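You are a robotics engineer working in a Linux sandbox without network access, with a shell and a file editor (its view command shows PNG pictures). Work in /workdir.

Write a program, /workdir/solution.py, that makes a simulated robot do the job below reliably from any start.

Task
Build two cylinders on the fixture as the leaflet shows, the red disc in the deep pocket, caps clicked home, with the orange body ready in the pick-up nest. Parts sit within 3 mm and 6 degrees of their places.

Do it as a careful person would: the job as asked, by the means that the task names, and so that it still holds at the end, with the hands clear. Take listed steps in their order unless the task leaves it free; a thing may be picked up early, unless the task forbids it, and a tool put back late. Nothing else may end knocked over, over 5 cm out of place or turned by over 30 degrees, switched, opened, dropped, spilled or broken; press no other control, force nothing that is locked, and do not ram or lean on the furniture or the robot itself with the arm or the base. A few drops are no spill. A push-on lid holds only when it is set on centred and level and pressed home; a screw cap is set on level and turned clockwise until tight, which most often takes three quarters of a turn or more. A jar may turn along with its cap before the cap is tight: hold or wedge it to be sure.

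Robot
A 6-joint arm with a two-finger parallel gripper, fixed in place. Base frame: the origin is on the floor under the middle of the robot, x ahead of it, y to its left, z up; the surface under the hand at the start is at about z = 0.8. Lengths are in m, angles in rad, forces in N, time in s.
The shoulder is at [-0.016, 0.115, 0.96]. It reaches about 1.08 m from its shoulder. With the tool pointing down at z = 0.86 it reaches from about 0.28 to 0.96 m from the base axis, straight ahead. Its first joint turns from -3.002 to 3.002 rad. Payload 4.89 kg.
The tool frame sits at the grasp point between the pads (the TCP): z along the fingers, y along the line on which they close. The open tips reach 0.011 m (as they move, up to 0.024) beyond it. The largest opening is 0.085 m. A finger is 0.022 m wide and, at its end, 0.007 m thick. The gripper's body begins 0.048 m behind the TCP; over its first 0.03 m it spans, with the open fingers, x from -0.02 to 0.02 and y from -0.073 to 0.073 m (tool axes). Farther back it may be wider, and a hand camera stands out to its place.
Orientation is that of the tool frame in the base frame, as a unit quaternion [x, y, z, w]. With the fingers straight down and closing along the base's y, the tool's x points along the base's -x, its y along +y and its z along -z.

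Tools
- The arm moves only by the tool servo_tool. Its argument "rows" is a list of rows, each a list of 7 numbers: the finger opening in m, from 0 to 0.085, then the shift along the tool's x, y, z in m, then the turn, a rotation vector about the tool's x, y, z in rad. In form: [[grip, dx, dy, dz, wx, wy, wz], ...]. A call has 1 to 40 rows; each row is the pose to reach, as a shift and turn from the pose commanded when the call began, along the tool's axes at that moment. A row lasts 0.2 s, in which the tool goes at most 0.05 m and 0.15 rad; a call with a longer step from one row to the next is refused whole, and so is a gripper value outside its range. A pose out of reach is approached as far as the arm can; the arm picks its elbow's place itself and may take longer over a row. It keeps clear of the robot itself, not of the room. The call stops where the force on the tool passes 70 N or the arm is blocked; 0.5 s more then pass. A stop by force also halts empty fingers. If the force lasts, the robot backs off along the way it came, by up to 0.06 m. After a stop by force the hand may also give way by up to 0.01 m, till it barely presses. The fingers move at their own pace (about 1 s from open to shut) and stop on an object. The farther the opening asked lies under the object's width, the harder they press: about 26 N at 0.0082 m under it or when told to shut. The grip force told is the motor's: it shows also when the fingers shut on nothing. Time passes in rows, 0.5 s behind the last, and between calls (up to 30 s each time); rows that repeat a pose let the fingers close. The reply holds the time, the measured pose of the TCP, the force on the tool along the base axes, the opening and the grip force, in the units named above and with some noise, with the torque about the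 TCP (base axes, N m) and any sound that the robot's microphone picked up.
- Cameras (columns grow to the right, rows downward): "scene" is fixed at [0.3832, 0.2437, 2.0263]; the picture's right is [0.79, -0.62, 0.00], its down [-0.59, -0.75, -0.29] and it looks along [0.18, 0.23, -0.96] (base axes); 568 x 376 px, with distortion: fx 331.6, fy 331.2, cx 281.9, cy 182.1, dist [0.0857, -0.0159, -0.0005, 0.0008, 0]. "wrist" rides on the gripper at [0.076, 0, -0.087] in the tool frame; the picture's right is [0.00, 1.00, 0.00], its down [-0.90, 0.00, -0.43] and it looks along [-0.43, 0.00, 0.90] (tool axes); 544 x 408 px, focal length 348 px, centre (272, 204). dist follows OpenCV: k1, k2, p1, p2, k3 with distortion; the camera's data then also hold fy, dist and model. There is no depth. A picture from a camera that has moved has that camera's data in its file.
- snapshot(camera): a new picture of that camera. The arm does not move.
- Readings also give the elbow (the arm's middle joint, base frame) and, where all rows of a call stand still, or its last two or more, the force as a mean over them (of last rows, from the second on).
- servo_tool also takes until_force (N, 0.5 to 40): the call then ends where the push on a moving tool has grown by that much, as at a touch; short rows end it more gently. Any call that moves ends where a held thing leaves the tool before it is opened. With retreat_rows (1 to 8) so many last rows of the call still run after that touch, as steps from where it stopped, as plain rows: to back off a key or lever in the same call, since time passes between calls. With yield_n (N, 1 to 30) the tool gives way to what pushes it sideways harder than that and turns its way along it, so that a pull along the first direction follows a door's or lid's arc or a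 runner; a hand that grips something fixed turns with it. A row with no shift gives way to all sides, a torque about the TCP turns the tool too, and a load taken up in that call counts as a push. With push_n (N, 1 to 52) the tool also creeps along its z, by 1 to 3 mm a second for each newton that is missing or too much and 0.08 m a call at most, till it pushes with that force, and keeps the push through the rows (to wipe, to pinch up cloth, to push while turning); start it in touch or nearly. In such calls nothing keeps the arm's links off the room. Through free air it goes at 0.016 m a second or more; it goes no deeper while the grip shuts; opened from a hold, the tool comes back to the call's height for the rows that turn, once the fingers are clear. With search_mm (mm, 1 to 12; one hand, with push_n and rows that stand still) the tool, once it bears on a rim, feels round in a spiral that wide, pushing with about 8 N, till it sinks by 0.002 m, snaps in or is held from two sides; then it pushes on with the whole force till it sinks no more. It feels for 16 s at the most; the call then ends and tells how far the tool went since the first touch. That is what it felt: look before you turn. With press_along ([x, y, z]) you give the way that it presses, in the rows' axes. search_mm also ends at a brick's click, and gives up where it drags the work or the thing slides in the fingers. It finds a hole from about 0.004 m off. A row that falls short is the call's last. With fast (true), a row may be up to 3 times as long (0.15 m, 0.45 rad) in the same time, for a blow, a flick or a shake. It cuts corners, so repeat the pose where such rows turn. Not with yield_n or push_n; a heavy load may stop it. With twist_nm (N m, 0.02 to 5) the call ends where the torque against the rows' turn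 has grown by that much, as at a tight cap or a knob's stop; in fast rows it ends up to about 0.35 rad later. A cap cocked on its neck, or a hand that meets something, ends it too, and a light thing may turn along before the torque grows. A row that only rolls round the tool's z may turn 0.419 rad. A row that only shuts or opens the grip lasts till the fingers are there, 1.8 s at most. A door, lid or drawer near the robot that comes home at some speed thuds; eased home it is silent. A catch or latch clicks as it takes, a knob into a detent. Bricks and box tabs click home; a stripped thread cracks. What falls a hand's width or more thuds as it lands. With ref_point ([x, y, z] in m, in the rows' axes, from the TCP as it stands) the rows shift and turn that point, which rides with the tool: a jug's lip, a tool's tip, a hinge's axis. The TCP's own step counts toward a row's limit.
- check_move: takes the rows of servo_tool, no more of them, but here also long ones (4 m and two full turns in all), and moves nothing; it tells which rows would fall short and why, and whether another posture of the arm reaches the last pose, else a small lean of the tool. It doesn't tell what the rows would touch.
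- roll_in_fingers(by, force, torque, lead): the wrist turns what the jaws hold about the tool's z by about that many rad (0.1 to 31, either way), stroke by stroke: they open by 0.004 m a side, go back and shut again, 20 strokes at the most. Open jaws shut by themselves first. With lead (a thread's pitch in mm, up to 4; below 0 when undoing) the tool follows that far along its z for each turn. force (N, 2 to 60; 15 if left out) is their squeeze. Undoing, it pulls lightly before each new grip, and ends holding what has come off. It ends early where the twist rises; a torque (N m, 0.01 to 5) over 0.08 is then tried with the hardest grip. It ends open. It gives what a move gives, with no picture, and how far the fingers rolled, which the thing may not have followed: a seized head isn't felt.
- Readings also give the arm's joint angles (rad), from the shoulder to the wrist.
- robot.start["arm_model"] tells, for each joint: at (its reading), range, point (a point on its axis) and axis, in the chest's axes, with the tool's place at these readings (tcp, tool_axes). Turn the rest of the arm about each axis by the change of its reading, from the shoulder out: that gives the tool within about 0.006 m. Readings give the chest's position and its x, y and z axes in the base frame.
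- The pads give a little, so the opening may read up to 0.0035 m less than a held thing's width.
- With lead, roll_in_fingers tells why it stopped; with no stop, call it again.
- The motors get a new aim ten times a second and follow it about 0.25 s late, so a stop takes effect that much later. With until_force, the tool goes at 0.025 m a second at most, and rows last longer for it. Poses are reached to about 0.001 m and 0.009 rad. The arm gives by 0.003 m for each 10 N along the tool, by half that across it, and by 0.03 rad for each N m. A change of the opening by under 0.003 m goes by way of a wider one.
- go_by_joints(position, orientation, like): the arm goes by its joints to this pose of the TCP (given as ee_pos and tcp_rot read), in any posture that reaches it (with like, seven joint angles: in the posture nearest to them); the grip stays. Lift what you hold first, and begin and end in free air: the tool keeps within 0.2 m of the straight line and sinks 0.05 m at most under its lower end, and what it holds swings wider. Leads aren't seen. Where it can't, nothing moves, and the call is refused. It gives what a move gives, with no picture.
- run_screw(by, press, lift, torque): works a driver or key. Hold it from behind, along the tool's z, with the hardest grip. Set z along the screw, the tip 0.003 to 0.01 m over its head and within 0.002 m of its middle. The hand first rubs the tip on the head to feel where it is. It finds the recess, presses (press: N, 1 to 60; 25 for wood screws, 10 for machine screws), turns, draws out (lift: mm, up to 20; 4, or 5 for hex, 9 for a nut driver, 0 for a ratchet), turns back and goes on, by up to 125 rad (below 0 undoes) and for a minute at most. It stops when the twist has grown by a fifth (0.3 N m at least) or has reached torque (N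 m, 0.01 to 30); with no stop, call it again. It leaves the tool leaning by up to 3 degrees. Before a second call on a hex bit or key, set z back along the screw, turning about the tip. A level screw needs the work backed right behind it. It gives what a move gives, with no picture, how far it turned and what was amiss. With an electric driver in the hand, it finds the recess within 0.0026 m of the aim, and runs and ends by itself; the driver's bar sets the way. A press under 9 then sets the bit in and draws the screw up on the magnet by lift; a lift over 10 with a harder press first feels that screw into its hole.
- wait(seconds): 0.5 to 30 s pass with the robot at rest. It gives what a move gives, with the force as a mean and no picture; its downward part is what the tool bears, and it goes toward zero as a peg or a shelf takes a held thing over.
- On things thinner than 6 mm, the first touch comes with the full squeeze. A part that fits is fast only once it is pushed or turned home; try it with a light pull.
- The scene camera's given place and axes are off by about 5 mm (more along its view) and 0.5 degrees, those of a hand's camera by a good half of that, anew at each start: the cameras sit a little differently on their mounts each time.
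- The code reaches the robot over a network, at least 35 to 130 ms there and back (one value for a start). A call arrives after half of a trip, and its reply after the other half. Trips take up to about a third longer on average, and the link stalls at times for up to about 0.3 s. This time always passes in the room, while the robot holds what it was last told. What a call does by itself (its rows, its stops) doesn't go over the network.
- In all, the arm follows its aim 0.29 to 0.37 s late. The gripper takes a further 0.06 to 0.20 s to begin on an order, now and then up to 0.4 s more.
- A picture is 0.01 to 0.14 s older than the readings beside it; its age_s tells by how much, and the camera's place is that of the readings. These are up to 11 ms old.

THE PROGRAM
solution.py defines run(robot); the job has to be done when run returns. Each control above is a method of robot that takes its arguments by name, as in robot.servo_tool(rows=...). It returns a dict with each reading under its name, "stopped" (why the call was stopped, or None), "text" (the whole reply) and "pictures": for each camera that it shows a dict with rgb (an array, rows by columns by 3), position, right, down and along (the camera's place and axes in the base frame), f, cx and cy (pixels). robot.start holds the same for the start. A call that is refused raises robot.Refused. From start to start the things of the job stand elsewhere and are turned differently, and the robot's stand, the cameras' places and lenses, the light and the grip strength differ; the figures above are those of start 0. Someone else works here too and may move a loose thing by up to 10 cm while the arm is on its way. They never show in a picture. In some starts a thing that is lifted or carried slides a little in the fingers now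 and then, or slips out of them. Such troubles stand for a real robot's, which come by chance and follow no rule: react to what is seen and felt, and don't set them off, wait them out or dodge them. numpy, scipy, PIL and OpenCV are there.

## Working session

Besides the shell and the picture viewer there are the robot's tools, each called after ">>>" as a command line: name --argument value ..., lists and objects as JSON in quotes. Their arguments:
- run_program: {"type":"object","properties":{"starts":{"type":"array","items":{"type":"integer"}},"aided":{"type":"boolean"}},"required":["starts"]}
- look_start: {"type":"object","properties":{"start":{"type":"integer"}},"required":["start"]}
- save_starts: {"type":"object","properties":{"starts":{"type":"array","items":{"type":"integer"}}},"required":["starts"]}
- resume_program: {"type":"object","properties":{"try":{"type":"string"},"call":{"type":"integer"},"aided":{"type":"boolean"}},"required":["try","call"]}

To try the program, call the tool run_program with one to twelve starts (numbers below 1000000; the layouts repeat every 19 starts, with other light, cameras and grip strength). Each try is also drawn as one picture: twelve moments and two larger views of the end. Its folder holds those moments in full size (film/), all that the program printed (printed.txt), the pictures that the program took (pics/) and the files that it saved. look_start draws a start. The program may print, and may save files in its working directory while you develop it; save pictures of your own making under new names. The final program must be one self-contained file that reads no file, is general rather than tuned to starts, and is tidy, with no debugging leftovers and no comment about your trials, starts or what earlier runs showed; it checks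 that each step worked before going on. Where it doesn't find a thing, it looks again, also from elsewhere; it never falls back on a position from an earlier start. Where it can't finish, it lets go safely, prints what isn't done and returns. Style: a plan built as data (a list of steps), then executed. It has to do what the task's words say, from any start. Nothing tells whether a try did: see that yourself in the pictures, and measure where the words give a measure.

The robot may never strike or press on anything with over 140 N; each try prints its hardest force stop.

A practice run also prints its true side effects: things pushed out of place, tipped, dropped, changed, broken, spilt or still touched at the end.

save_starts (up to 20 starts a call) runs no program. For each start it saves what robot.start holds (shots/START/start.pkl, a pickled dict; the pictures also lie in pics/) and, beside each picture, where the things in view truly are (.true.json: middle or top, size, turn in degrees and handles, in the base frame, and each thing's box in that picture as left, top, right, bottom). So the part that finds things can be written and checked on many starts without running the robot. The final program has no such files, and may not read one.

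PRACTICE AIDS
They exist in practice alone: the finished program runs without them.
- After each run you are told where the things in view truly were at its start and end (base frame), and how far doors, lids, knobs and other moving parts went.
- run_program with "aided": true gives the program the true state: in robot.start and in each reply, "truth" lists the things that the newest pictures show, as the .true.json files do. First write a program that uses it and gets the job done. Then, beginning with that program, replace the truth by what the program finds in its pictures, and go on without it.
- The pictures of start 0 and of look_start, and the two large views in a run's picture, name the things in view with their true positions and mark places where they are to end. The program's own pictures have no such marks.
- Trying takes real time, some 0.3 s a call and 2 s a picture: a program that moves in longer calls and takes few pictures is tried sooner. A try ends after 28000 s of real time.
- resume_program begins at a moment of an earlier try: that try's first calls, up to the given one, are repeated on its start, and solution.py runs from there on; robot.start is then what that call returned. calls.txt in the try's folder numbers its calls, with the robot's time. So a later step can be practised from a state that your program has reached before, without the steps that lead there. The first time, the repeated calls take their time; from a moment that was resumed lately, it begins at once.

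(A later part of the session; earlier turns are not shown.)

View /workdir/tmp/scenes_a.png

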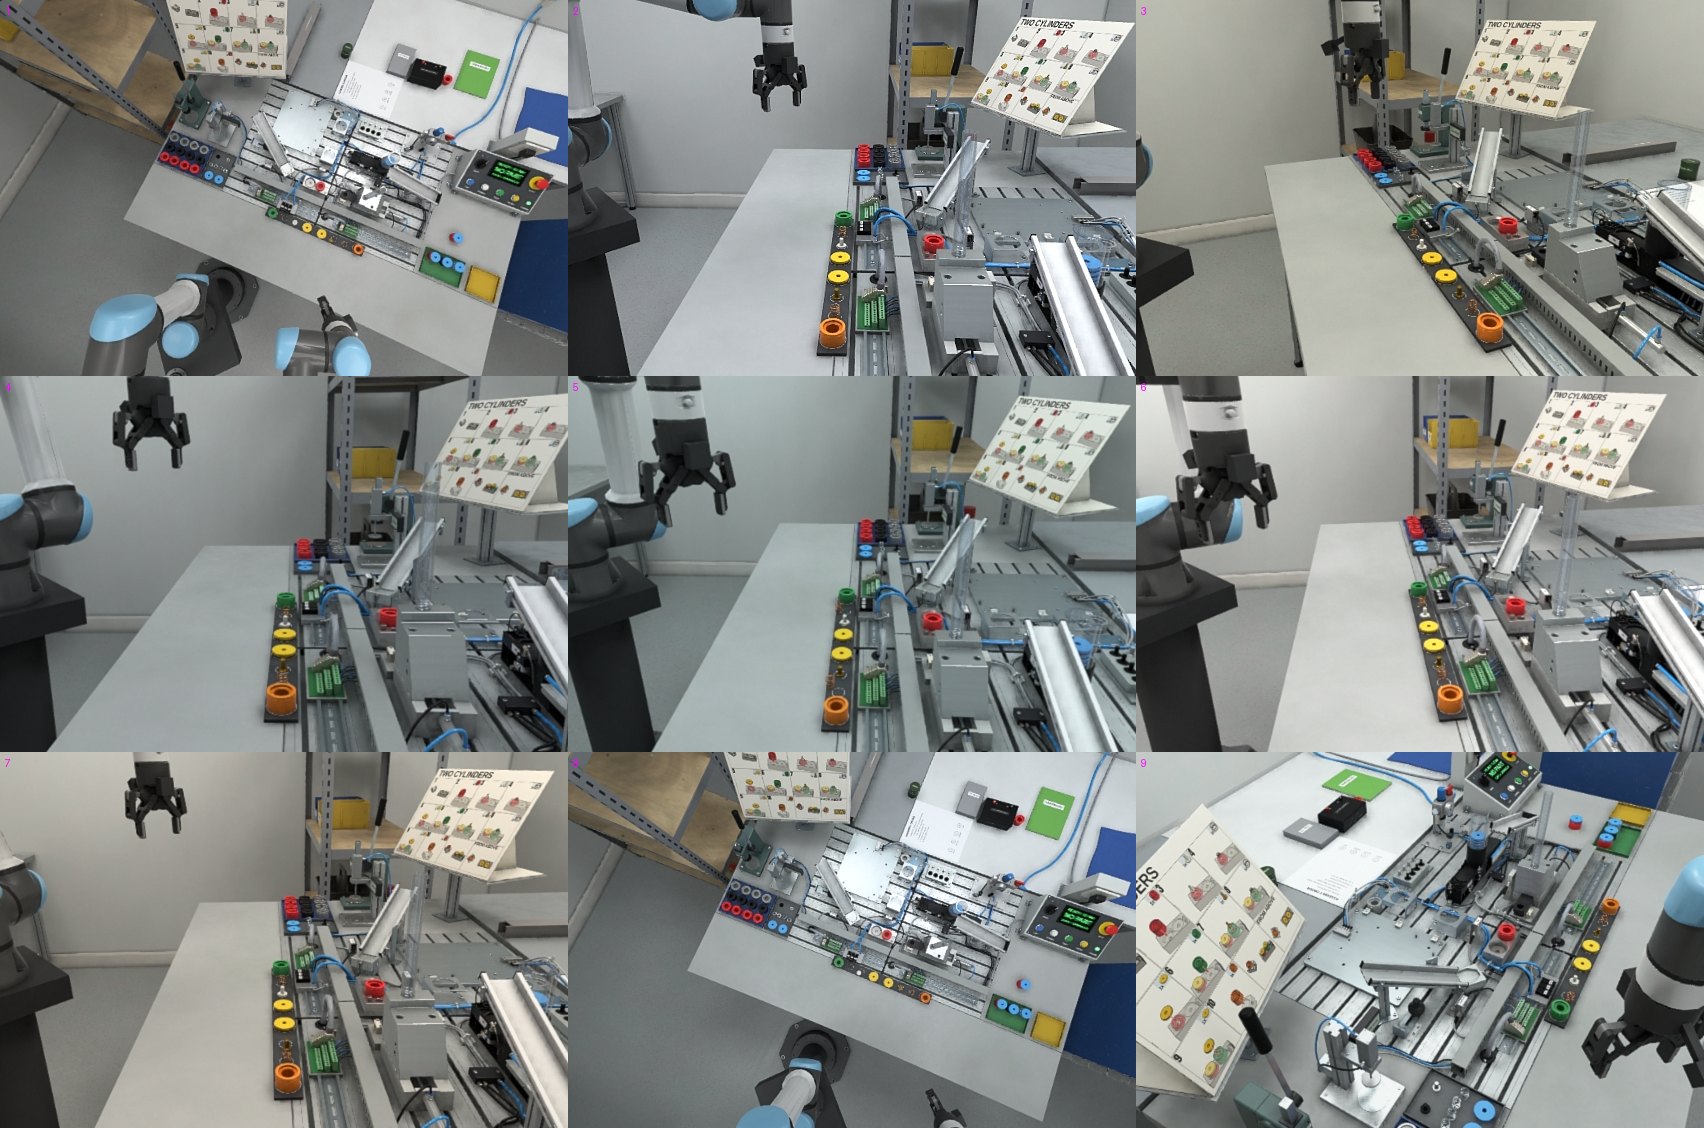

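View /workdir/tmp/scenes_b.png

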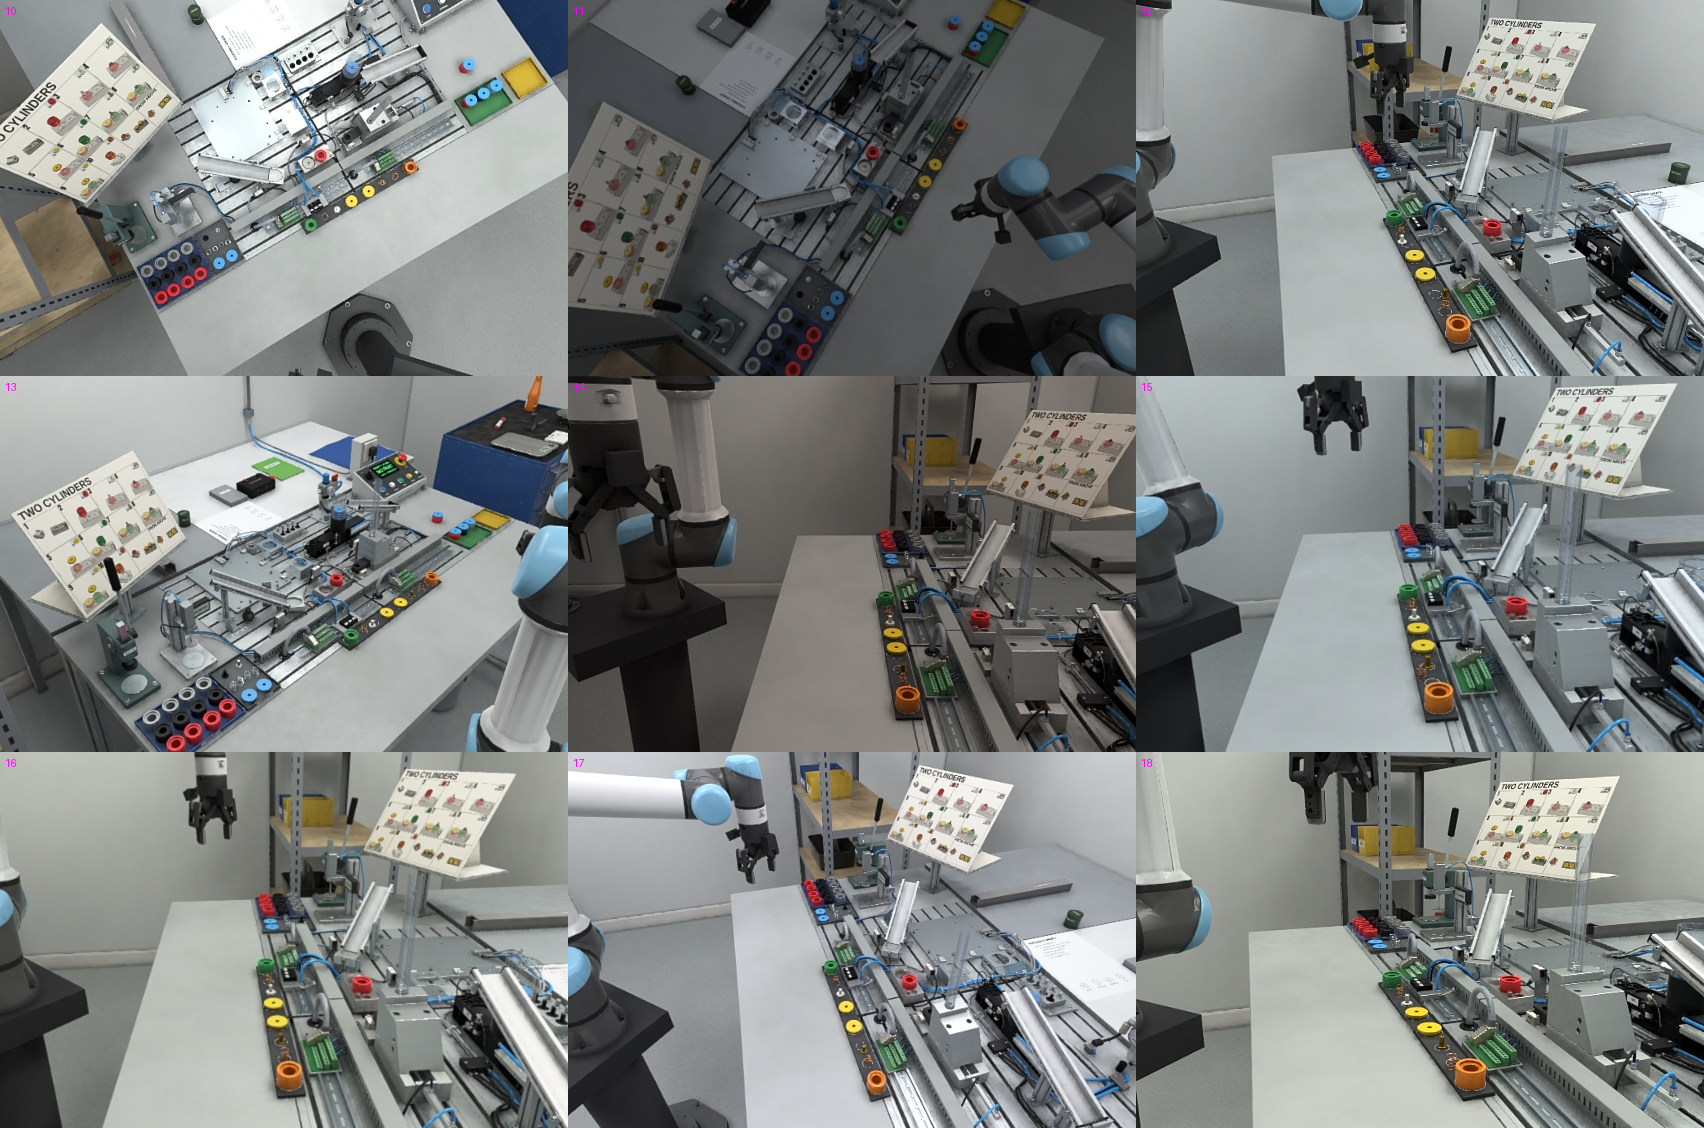

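>>> look_start --start 13

```text
time_s: 0.0
ee_pos: [0.5758, -0.0902, 1.0847]
tcp_rot: [0.0, 1.0, 0.0, 0.0]
contact_force: [-0.3, 0.3, 0.8]
ft_torque: [-0.02, -0.02, 0.0]
width: 0.0853
grasp_force: 0.1
joint angles: [-0.433, 0.044, 0.0, 1.676, 1.719, 1.571, -0.433]
elbow: [0.0783, -0.0014, 1.3872]
chest position: [-0.0, -0.0001, 0.9598]
chest axes: [[1.0, 0.0004, 0.0], [-0.0004, 1.0, 0.0], [0.0, 0.0, 1.0]]
pictures: runs/002_start13/pics/000_scene.png, runs/002_start13/pics/000_wrist.png
```

View /workdir/tmp/wrists_a.png

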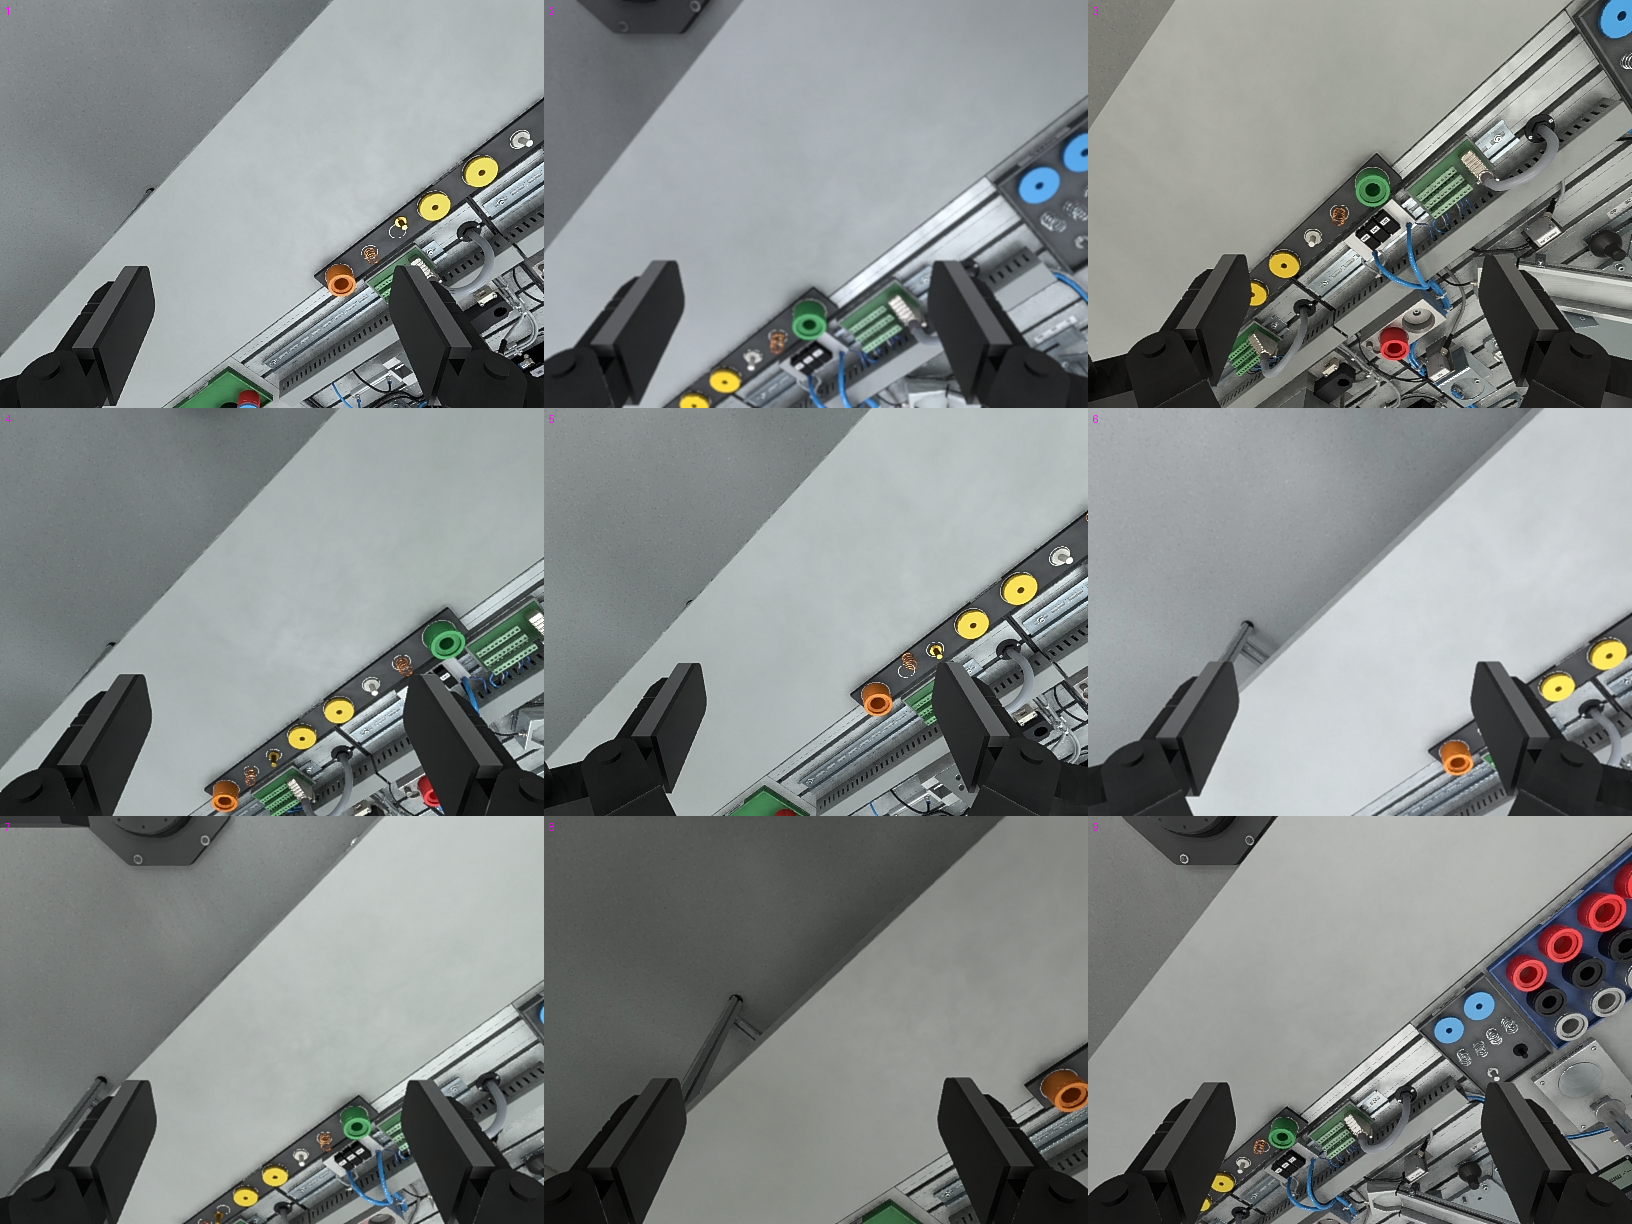

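View /workdir/runs/002_start13/pics/000_scene.png

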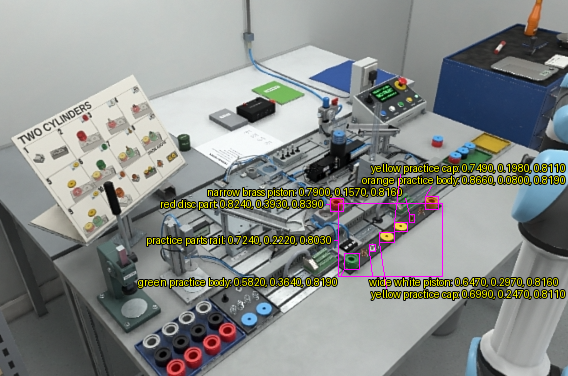

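```bash
cd /workdir; cat > dev.py <<'EOF'
import pickle, json, numpy as np, cv2
from PIL import Image
def start(s): return pickle.load(open(f'/workdir/shots/{s}/start.pkl','rb'))
def truth(s):
    T={}
    for c in ('scene','wrist'):
        for t in json.load(open(f'/workdir/shots/{s}/pics/000_{c}.true.json'))['things']:
            T[(t['name'],tuple(t['centre']))]=t
    return list(T.values())
a=np.radians(-45)
RS=np.array([[np.cos(a),-np.sin(a),0],[np.sin(a),np.cos(a),0],[0,0,1]])
def origin(s):
    T=truth(s)
    g=[t for t in T if t['name']=='green practice body'][0]['centre']
    o=[t for t in T if t['name']=='orange practice body'][0]['centre']
    c=(np.array(g)+np.array(o))/2; c[2]=0
    return c
def K(p): return np.array([[p['f'],0,p['cx']],[0,p.get('fy',p['f']),p['cy']],[0,0,1.]])
def Rc(p): return np.array([p['right'],p['down'],p['along']],float)
def ray(p,uv):
    n=cv2.undistortPoints(np.array([[uv]],float),K(p),np.array(p.get('dist',np.zeros(5)),float))[0,0]
    d=Rc(p).T@np.array([n[0],n[1],1]); return np.array(p['position'],float),d/np.linalg.norm(d)
def proj(p,X):
    X=np.atleast_2d(X); Y=(X-np.array(p['position']))@Rc(p).T
    uv,_=cv2.projectPoints(Y,np.zeros(3),np.zeros(3),K(p),np.array(p.get('dist',np.zeros(5)),float)); return uv[:,0]
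def tri(rays):
    A=np.zeros((3,3));b=np.zeros(3)
    for o,d in rays:
        M=np.eye(3)-np.outer(d,d);A+=M;b+=M@o
    X=np.linalg.solve(A,b); return X,[np.linalg.norm(np.cross(X-o,d)) for o,d in rays]
def sray(s,uv):
    o,d=ray(start(s)['pictures']['scene'],uv); return RS.T@(o-origin(s)),RS.T@d
def loadpic(path):
    p=json.load(open(path.replace('.png','.json'))); p['rgb']=np.array(Image.open(path).convert('RGB')); return p
EOF
python3 -c "
from dev import *
for s in range(19): print(s, origin(s).round(3), (RS.T@origin(s)).round(3), (RS.T@(np.array(start(s)['ee_pos'])-origin(s))).round(3))
print('TL',tri([sray(13,(11,495-376)),sray(2,(1020-568,16)),sray(17,(915-568,768-752)),sray(3,(1484-1136,20))]))
print('TR',tri([sray(13,(134,451-376)),sray(2,(1133-568,21)),sray(17,(1014-568,784-752)),sray(3,(1595-1136,21))]))
print('BR',tri([sray(13,(186,540-376)),sray(2,(1060-568,137)),sray(17,(974-568,872-752)),sray(3,(1558-1136,119)),sray(0,(250,76))]))
print('BL',tri([sray(13,(84,618-376)),sray(2,(970-568,105)),sray(17,(888-568,838-752)),sray(3,(1456-1136,101)),sray(0,(131,96))]))
print('tube top',tri([sray(0,(401,163)),sray(3,(1587-1136,113)),sray(9,(1546-1136,793-752)),sray(12,(1562-1136,126))]))
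"
```

```text
0 [0.618 0.258 0.   ] [0.255 0.619 0.   ] [-0.244 -0.059  1.158]
1 [0.653 0.152 0.   ] [0.354 0.569 0.   ] [ 0.102 -0.243  1.144]
2 [0.689 0.328 0.   ] [0.255 0.719 0.   ] [-0.37  -0.163  1.057]
3 [0.696 0.252 0.   ] [0.314 0.67  0.   ] [-0.251 -0.067  1.11 ]
4 [0.689 0.258 0.   ] [0.305 0.669 0.   ] [-0.153 -0.246  1.11 ]
5 [0.724 0.293 0.   ] [0.305 0.719 0.   ] [ 0.085 -0.237  1.122]
6 [0.724 0.222 0.   ] [0.355 0.669 0.   ] [ 0.073 -0.324  1.082]
7 [0.689 0.328 0.   ] [0.255 0.719 0.   ] [-0.314 -0.28   1.129]
8 [0.547 0.328 0.   ] [0.155 0.619 0.   ] [ 0.285 -0.32   1.058]
9 [0.724 0.222 0.   ] [0.355 0.669 0.   ] [-0.504 -0.137  1.145]
10 [0.653 0.364 0.   ] [0.205 0.719 0.   ] [-0.404 -0.324  1.096]
11 [0.618 0.258 0.   ] [0.255 0.619 0.   ] [-0.138 -0.15   1.057]
12 [0.653 0.222 0.   ] [0.305 0.619 0.   ] [-0.292  0.023  1.078]
13 [0.724 0.222 0.   ] [0.355 0.669 0.   ] [ 0.116 -0.326  1.085]
14 [0.618 0.258 0.   ] [0.255 0.619 0.   ] [ 0.29  -0.386  1.127]
15 [0.583 0.222 0.   ] [0.255 0.569 0.   ] [-0.204 -0.132  1.13 ]
16 [0.578 0.296 0.   ] [0.199 0.619 0.   ] [-0.407 -0.11   1.096]
17 [0.618 0.328 0.   ] [0.205 0.669 0.   ] [-0.356 -0.155  1.086]
18 [0.547 0.258 0.   ] [0.204 0.569 0.   ] [ 0.128 -0.152  1.16 ]
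TL (array([-0.81557324,  0.53179394,  1.24124129]), [np.float64(0.03299000084230788), np.float64(0.008163261332146891), np.float64(0.01823321162674588), np.float64(0.008014454175693523)])
TR (array([-0.43269409,  0.6835823 ,  1.23478352]), [np.float64(0.0077842042544397), np.float64(0.00935583388642249), np.float64(0.012848484897150741), np.float64(0.001383501689099904)])
BR (array([-0.36961797,  0.54915893,  0.96707103]), [np.float64(0.014578161471511138), np.float64(0.015875772276402952), np.float64(0.024640468390160365), np.float64(0.006399273745025509), np.float64(0.01197494373302956)])
BL (array([-0.77336579,  0.40526357,  0.96359621]), [np.float64(0.00698692487531855), np.float64(0.015267118328769516), np.float64(0.007055917359047954), np.float64(0.00475891233797309), np.float64(0.00517263851768833)])
tube top (array([0.1376319 , 0.20050353, 1.12753135]), [np.float64(0.005772740840914752), np.float64(0.001972089837384627), np.float64(0.006343852888936748), np.float64(0.00440575026665223)])
```

```bash
cd /workdir; cat > solution.py <<'EOF'
import numpy as np, time
from scipy.spatial.transform import Rotation as Rot
a=np.radians(-45)
RS=np.array([[np.cos(a),-np.sin(a),0],[np.sin(a),np.cos(a),0],[0,0,1]])
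O=np.array([0.583,0.222,0])
CAMP=np.array([0.076,0,-0.087]); CAMR=np.array([[0,1,0],[-0.9023,0,-0.431],[-0.431,0,0.9023]]).T
def run(robot):
    st={'r':robot.start}
    def move(p,R,g=0.085):
        r=st['r']; p0=np.array(r['ee_pos']); R0=Rot.from_quat(r['tcp_rot']).as_matrix()
        d=R0.T@(p-p0); w=Rot.from_matrix(R0.T@R).as_rotvec()
        n=int(max(np.linalg.norm(d)/0.04,np.linalg.norm(w)/0.12))+1
        rows=[[g,*(d*k/n),*(w*k/n)] for k in range(1,n+1)]
        rows+= [rows[-1]]*2
        st['r']=robot.servo_tool(rows=rows)
        print(st['r']['text'], list(st['r'].get('pictures',{})), 'err',np.array(st['r']['ee_pos'])-p)
    def cam(c,t,right=None,g=0.085):
        c=np.array(c,float);t=np.array(t,float)
        z=(t-c)/np.linalg.norm(t-c)
        x=np.cross(z,[0,0,1]) if right is None else np.array(right,float)-z*(z@right)
        x/=np.linalg.norm(x); y=np.cross(z,x)
        R=RS@np.array([x,y,z]).T@CAMR.T
        move(O+RS@c-R@CAMP,R,g)
        r=robot.snapshot(camera='wrist'); print(r['text'])
    def down(p,yaw,g=0.085):
        R=RS@Rot.from_euler('z',yaw,degrees=True).as_matrix()@np.diag([-1,1,-1])
        move(O+RS@np.array(p),R,g)
        r=robot.snapshot(camera='wrist')
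    down([-0.1,0,1.1],90)
    down([-0.08,0.19,1.0],90)
    down([-0.08,0.19,0.92],90)
    down([-0.08,0.19,1.1],90)
    down([-0.3,0.0,1.25],90)
    down([-0.3,0.0,1.25],180)
    down([-0.3,0.0,1.25],270)
    C=np.array([-0.6,0.54,1.1]); n=np.array([0.316,-0.832,0.46]); e=np.array([0.935,0.355,0]); u=np.array([-0.165,0.43,0.89])
    cam(C+0.42*n-0.05*u,C-0.05*u)
    for j in (0.08,-0.02,-0.11):
        for i in (-0.1,0.1):
            P=C+i*e+j*u-0.02*u
            cam(P+0.2*n,P)
EOF
```

```text
(no output)
```

>>> run_program --starts '[15]' --aided true

```text
start 15: the program ran to its end; ended at 33 s after 28 calls; force stops 0; side effects: none; picture: runs/003_start15/film.png
truly, at the start (base frame, m): red disc part middle [0.683, 0.393, 0.839], turned -45.0 degrees; wide white piston middle [0.517, 0.288, 0.816], turned -45.0 degrees; copper spring middle [0.482, 0.323, 0.813], turned -45.0 degrees; green practice body middle [0.441, 0.364, 0.819], turned -45.0 degrees; narrow brass piston middle [0.648, 0.156, 0.816], turned -45.0 degrees; copper spring middle [0.663, 0.121, 0.813], turned -27.0 degrees; orange practice body middle [0.725, 0.08, 0.819], turned -45.0 degrees; yellow practice cap middle [0.558, 0.247, 0.811], turned -45.0 degrees; yellow practice cap middle [0.607, 0.197, 0.811], turned -45.0 degrees; upper coils middle [0.482, 0.323, 0.821], slid to 0.0 (shut 0.0, open 0.008); practice parts rail middle [0.583, 0.222, 0.803], turned -45.0 degrees
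truly, at the end (base frame, m): red disc part middle [0.683, 0.393, 0.839], turned -45.0 degrees; wide white piston middle [0.517, 0.288, 0.816], turned -45.0 degrees; green practice body middle [0.441, 0.364, 0.819], turned -45.0 degrees; narrow brass piston middle [0.648, 0.156, 0.816], turned -45.0 degrees; copper spring middle [0.663, 0.121, 0.813], turned -27.0 degrees; orange practice body middle [0.725, 0.08, 0.819], turned -45.0 degrees; yellow practice cap middle [0.558, 0.247, 0.811], turned -45.0 degrees; yellow practice cap middle [0.607, 0.197, 0.811], turned -45.0 degrees; fixture leaflet middle [0.554, 1.044, 1.107], turned -25.0 degrees; press lever middle [0.312, 0.946, 1.062], turned to -0.0 degrees (shut 0.0, open 100.0); wide plastic piston middle [0.301, 0.708, 0.812], turned -45.0 degrees; wide-bore cylinder body middle [0.254, 0.756, 0.815], turned -70.0 degrees; wide-bore cylinder body middle [0.22, 0.792, 0.815], turned -67.0 degrees; wide-bore cylinder body middle [0.185, 0.826, 0.815], turned 36.0 degrees; narrow-bore cylinder body middle [0.221, 0.721, 0.815], turned 3.0 degrees; tray of spare parts middle [0.285, 0.655, 0.806], turned -45.0 degrees
truly, parts that move: upper coils slides from 0 (shut) to 8 (open) mm: 0 at the start, 0 to 0 on the way, 0 at the end; spring feeder slide slides from 0 (shut) to 66 (open) mm: 0 at the start, 0 to 0 on the way, 0 at the end; slotted stop bar slides from 0 (shut) to 40 (open) mm: 0 at the start, 0 to 0 on the way, 0 at the end; cap pusher slides from 0 (shut) to 83 (open) mm: 0 at the start, 0 to 0 on the way, 0 at the end; press lever turns from 0 (shut) to 100 (open) degrees: -0 at the start, -0 to -0 on the way, -0 at the end; press ram slides from 0 (shut) to 40 (open) mm: 0 at the start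, 0 to 0 on the way, 0 at the end; height probe slides from 0 (shut) to 64 (open) mm: 0 at the start, 0 to 0 on the way, 0 at the end
0.71, 3.306, 1.478, -3.056]
elbow: [0.2475, 0.3325, 1.1467]
out of reach, approached as far as the arm can: row 3 (row 3: joint 6 at its end (1 is at the shoulder); short by 0.031 m and 0.07 rad)
joints allow a turn about the tool's z of: [6.109, 0.0]
chest position: [0.0002, 0.0001, 0.96]
chest axes: [[1.0, 0.0001, 0.0], [-0.0001, 1.0, 0.0], [0.0, 0.0, 1.0]] [] err [ 0.03974279 -0.01956518  0.04829204]
taken
time_s: 29.4
ee_pos: [0.5003, 0.9252, 1.1078]
tcp_rot: [0.629, 0.364, 0.56, -0.397]
contact_force: [-0.4, -0.2, -0.6]
ft_torque: [0.01, -0.02, -0.02]
width: 0.0853
grasp_force: 0.0
joint angles: [0.951, 1.155, 0.0, 0.698, 3.367, 1.381, -3.06]
elbow: [0.2806, 0.3208, 1.1319]
out of reach, approached as far as the arm can: row 3 (row 3: joint 6 at its end (1 is at the shoulder); short by 0.033 m and 0.052 rad)
joints allow a turn about the tool's z of: [6.109, 0.0]
chest position: [0.0002, 0.0001, 0.96]
chest axes: [[1.0, -0.0001, 0.0], [0.0001, 1.0, 0.0], [0.0, 0.0, 1.0]] [] err [-0.08569076  0.04015921  0.03009204]
taken
time_s: 30.9
ee_pos: [0.4464, 0.9271, 1.0618]
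tcp_rot: [0.627, 0.376, 0.556, -0.395]
contact_force: [12.9, 4.5, 19.6]
ft_torque: [-1.31, 0.41, 0.78]
width: 0.0853
grasp_force: 0.0
joint angles: [1.005, 1.14, 0.0, 0.848, 3.491, 1.419, -3.075]
elbow: [0.2608, 0.3293, 1.1388]
out of reach, approached as far as the arm can: row 3 (row 3: joint 6 at its end (1 is at the shoulder); short by 0.038 m and 0.07 rad)
joints allow a turn about the tool's z of: [6.109, 0.0]
chest position: [0.0003, -0.0002, 0.96]
chest axes: [[1.0, 0.0001, -0.0002], [-0.0001, 1.0, 0.0004], [0.0002, -0.0004, 1.0]] [] err [ 0.05970729 -0.00209961  0.06419204]
taken
time_s: 32.4
ee_pos: [0.4891, 0.8921, 1.0242]
tcp_rot: [0.624, 0.359, 0.569, -0.397]
contact_force: [-0.4, 0.7, 0.1]
ft_torque: [0.0, -0.01, -0.02]
width: 0.0853
grasp_force: 0.0
joint angles: [0.939, 1.169, 0.0, 0.916, 3.618, 1.379, -3.061]
elbow: [0.2847, 0.3206, 1.1278]
out of reach, approached as far as the arm can: row 3 (row 3: joint 6 at its end (1 is at the shoulder); short by 0.028 m and 0.052 rad)
joints allow a turn about the tool's z of: [6.109, 0.0]
the forearm leant on something, up to 27 N
chest position: [-0.0001, -0.0002, 0.96]
chest axes: [[1.0, -0.0002, 0.0004], [0.0002, 1.0, 0.0003], [-0.0004, -0.0003, 1.0]]
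stops so far: 1
stopped in row 4: the arm was blocked (forearm on something outside); the commanded pose is now the measured one [] err [-0.08002626  0.04492477  0.02659204]
taken
```

```bash
cd /workdir; ls runs/003_start15 runs/003_start15/pics; cat runs/003_start15/calls.txt | cut -c1-200 | head; head -60 runs/003_start15/printed.txt
cat > mont.py <<'EOF'
import sys, glob
from PIL import Image, ImageDraw
def mont(files,out,cols=3,scale=1.0):
    ims=[Image.open(f).convert('RGB') for f in files]
    w=int(max(i.width for i in ims)*scale);h=int(max(i.height for i in ims)*scale)
    M=Image.new('RGB',(w*cols,h*((len(ims)+cols-1)//cols)))
    for k,(f,im) in enumerate(zip(files,ims)):
        im=im.resize((int(im.width*scale),int(im.height*scale)),Image.LANCZOS)
        ImageDraw.Draw(im).text((4,4),'/'.join(f.split('/')[-3::2]),fill=(255,0,255))
        M.paste(im,(w*(k%cols),h*(k//cols)))
    M.save(out)
if __name__=='__main__':
    mont(sys.argv[4:],sys.argv[1],int(sys.argv[2]),float(sys.argv[3]))
EOF
python3 mont.py tmp/m.png 4 0.8 $(ls runs/003_start15/pics/*wrist.png | tail -14)
```

```text
runs/003_start15:
calls.txt
film
film.png
pics
printed.txt
solution.py

runs/003_start15/pics:
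000_scene.json
000_scene.png
000_wrist.json
000_wrist.png
002_wrist.json
002_wrist.png
005_wrist.json
005_wrist.png
007_wrist.json
007_wrist.png
009_wrist.json
009_wrist.png
012_wrist.json
012_wrist.png
014_wrist.json
014_wrist.png
017_wrist.json
017_wrist.png
019_wrist.json
019_wrist.png
021_wrist.json
021_wrist.png
024_wrist.json
024_wrist.png
026_wrist.json
026_wrist.png
028_wrist.json
028_wrist.png
031_wrist.json
031_wrist.png
033_wrist.json
033_wrist.png
1 2.6 s servo_tool
2 2.7 s snapshot
3 5.1 s servo_tool
4 5.2 s snapshot
5 6.8 s servo_tool
6 7.0 s snapshot
7 9.1 s servo_tool
8 9.3 s snapshot
9 12.3 s servo_tool
10 12.4 s snapshot
time_s: 2.6
ee_pos: [0.5141, 0.295, 1.1013]
tcp_rot: [-0.383, 0.924, 0.0, -0.001]
contact_force: [0.1, -0.1, 0.3]
mean force: [0.56, -0.22, -0.27]
ft_torque: [-0.01, 0.05, -0.03]
width: 0.0853
grasp_force: 0.2
joint angles: [0.326, 0.082, 0.0, 1.592, 1.672, 1.571, -0.459]
elbow: [0.0893, 0.0164, 1.3853]
joints allow a turn about the tool's z of: [3.491, -2.443]
chest position: [0.0002, 0.0001, 0.96]
chest axes: [[1.0, 0.0, 0.0], [0.0, 1.0, 0.0], [0.0, 0.0, 1.0]] [] err [0.00181068 0.00228932 0.0013    ]
time_s: 5.1
ee_pos: [0.6605, 0.4107, 0.9996]
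tcp_rot: [-0.383, 0.924, 0.0, -0.001]
contact_force: [1.0, 0.9, -0.8]
mean force: [0.55, 0.6, 0.07]
ft_torque: [0.02, 0.03, -0.01]
width: 0.0853
grasp_force: 0.0
joint angles: [0.415, 0.574, 0.0, 1.19, 1.763, 1.571, -0.37]
elbow: [0.2676, 0.0988, 1.3179]
joints allow a turn about the tool's z of: [3.316, -2.618]
chest position: [0.0002, 0.0001, 0.96]
chest axes: [[1.0, 0.0, 0.0], [0.0, 1.0, 0.0], [0.0, 0.0, 1.0]] [] err [-0.00028175 -0.00221883 -0.0004    ]
time_s: 6.8
ee_pos: [0.6601, 0.4126, 0.919]
tcp_rot: [-0.383, 0.924, 0.001, 0.002]
contact_force: [-0.6, 0.3, 0.1]
mean force: [0.03, 0.5, -0.37]
ft_torque: [-0.06, 0.0, 0.02]
width: 0.0853
grasp_force: 0.1
joint angles: [0.417, 0.628, 0.0, 1.318, 1.95, 1.569, -0.368]
elbow: [0.2864, 0.1075, 1.3034]
joints allow a turn about the tool's z of: [3.316, -2.618]
chest position: [0.0002, 0.0001, 0.96]
chest axes: [[1.0, 0.0, 0.0], [0.0, 1.0, 0.0], [0.0, 0.0, 1.0]] [] err [-0.00068175 -0.00031883 -0.001     ]
time_s: 9.1
ee_pos: [0.6589, 0.4127, 1.1027]
tcp_rot: [-0.383, 0.924, 0.0, 0.0]
contact_force: [0.3, 0.5, 0.3]
mean force: [-0.18, -0.1, 0.83]
ft_torque: [-0.01, -0.01, -0.02]
width: 0.0853
grasp_force: 0.1
joint angles: [0.419, 0.553, 0.0, 0.958, 1.511, 1.571, -0.367]
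elbow: [0.2627, 0.0957, 1.3214]
joints allow a turn about the tool's z of: [3.316, -2.618]
chest position: [0.0002, 0.0001, 0.96]
chest axes: [[1.0, 0.0, 0.0], [0.0, 1.0, 0.0], [0.0, 0.0, 1.0]] [] err [-0.00188175 -0.00021883  0.0027    ]
time_s: 12.3
ee_pos: [0.3746, 0.4367, 1.2483]
tcp_rot: [-0.383, 0.924, 0.0, 0.0]
contact_force: [-0.6, 0.4, 0.5]
mean force: [-0.61, 0.07, 0.39]
ft_torque: [-0.01, 0.03, 0.0]
width: 0.0853
grasp_force: 0.1
```

View /workdir/tmp/m.png

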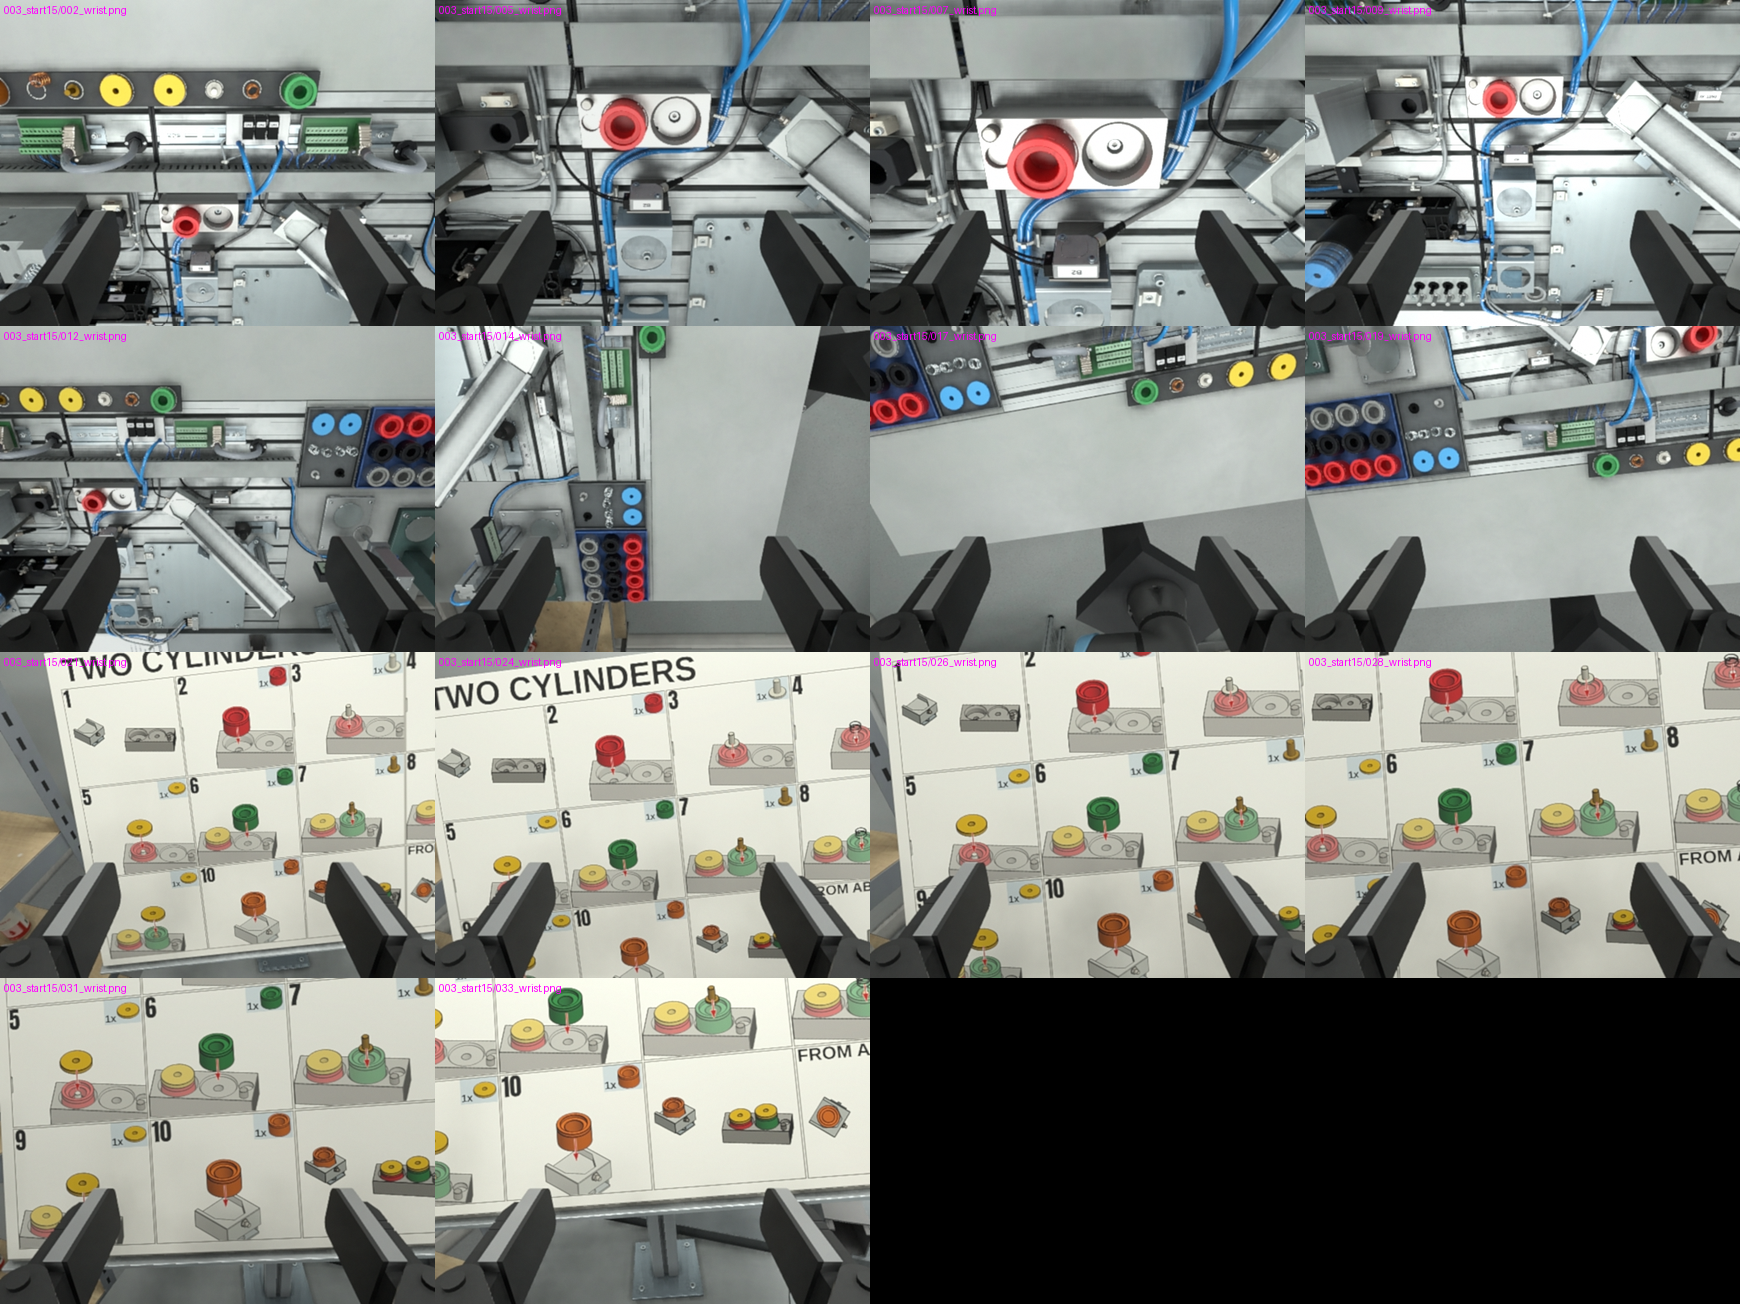

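```bash
cd /workdir; python3 mont.py tmp/m.png 2 1.7 runs/003_start15/pics/{026,028,031,033}_wrist.png; python3 mont.py tmp/m2.png 2 1.7 runs/003_start15/pics/{005,007,009,002}_wrist.png
```

```text
(no output)
```

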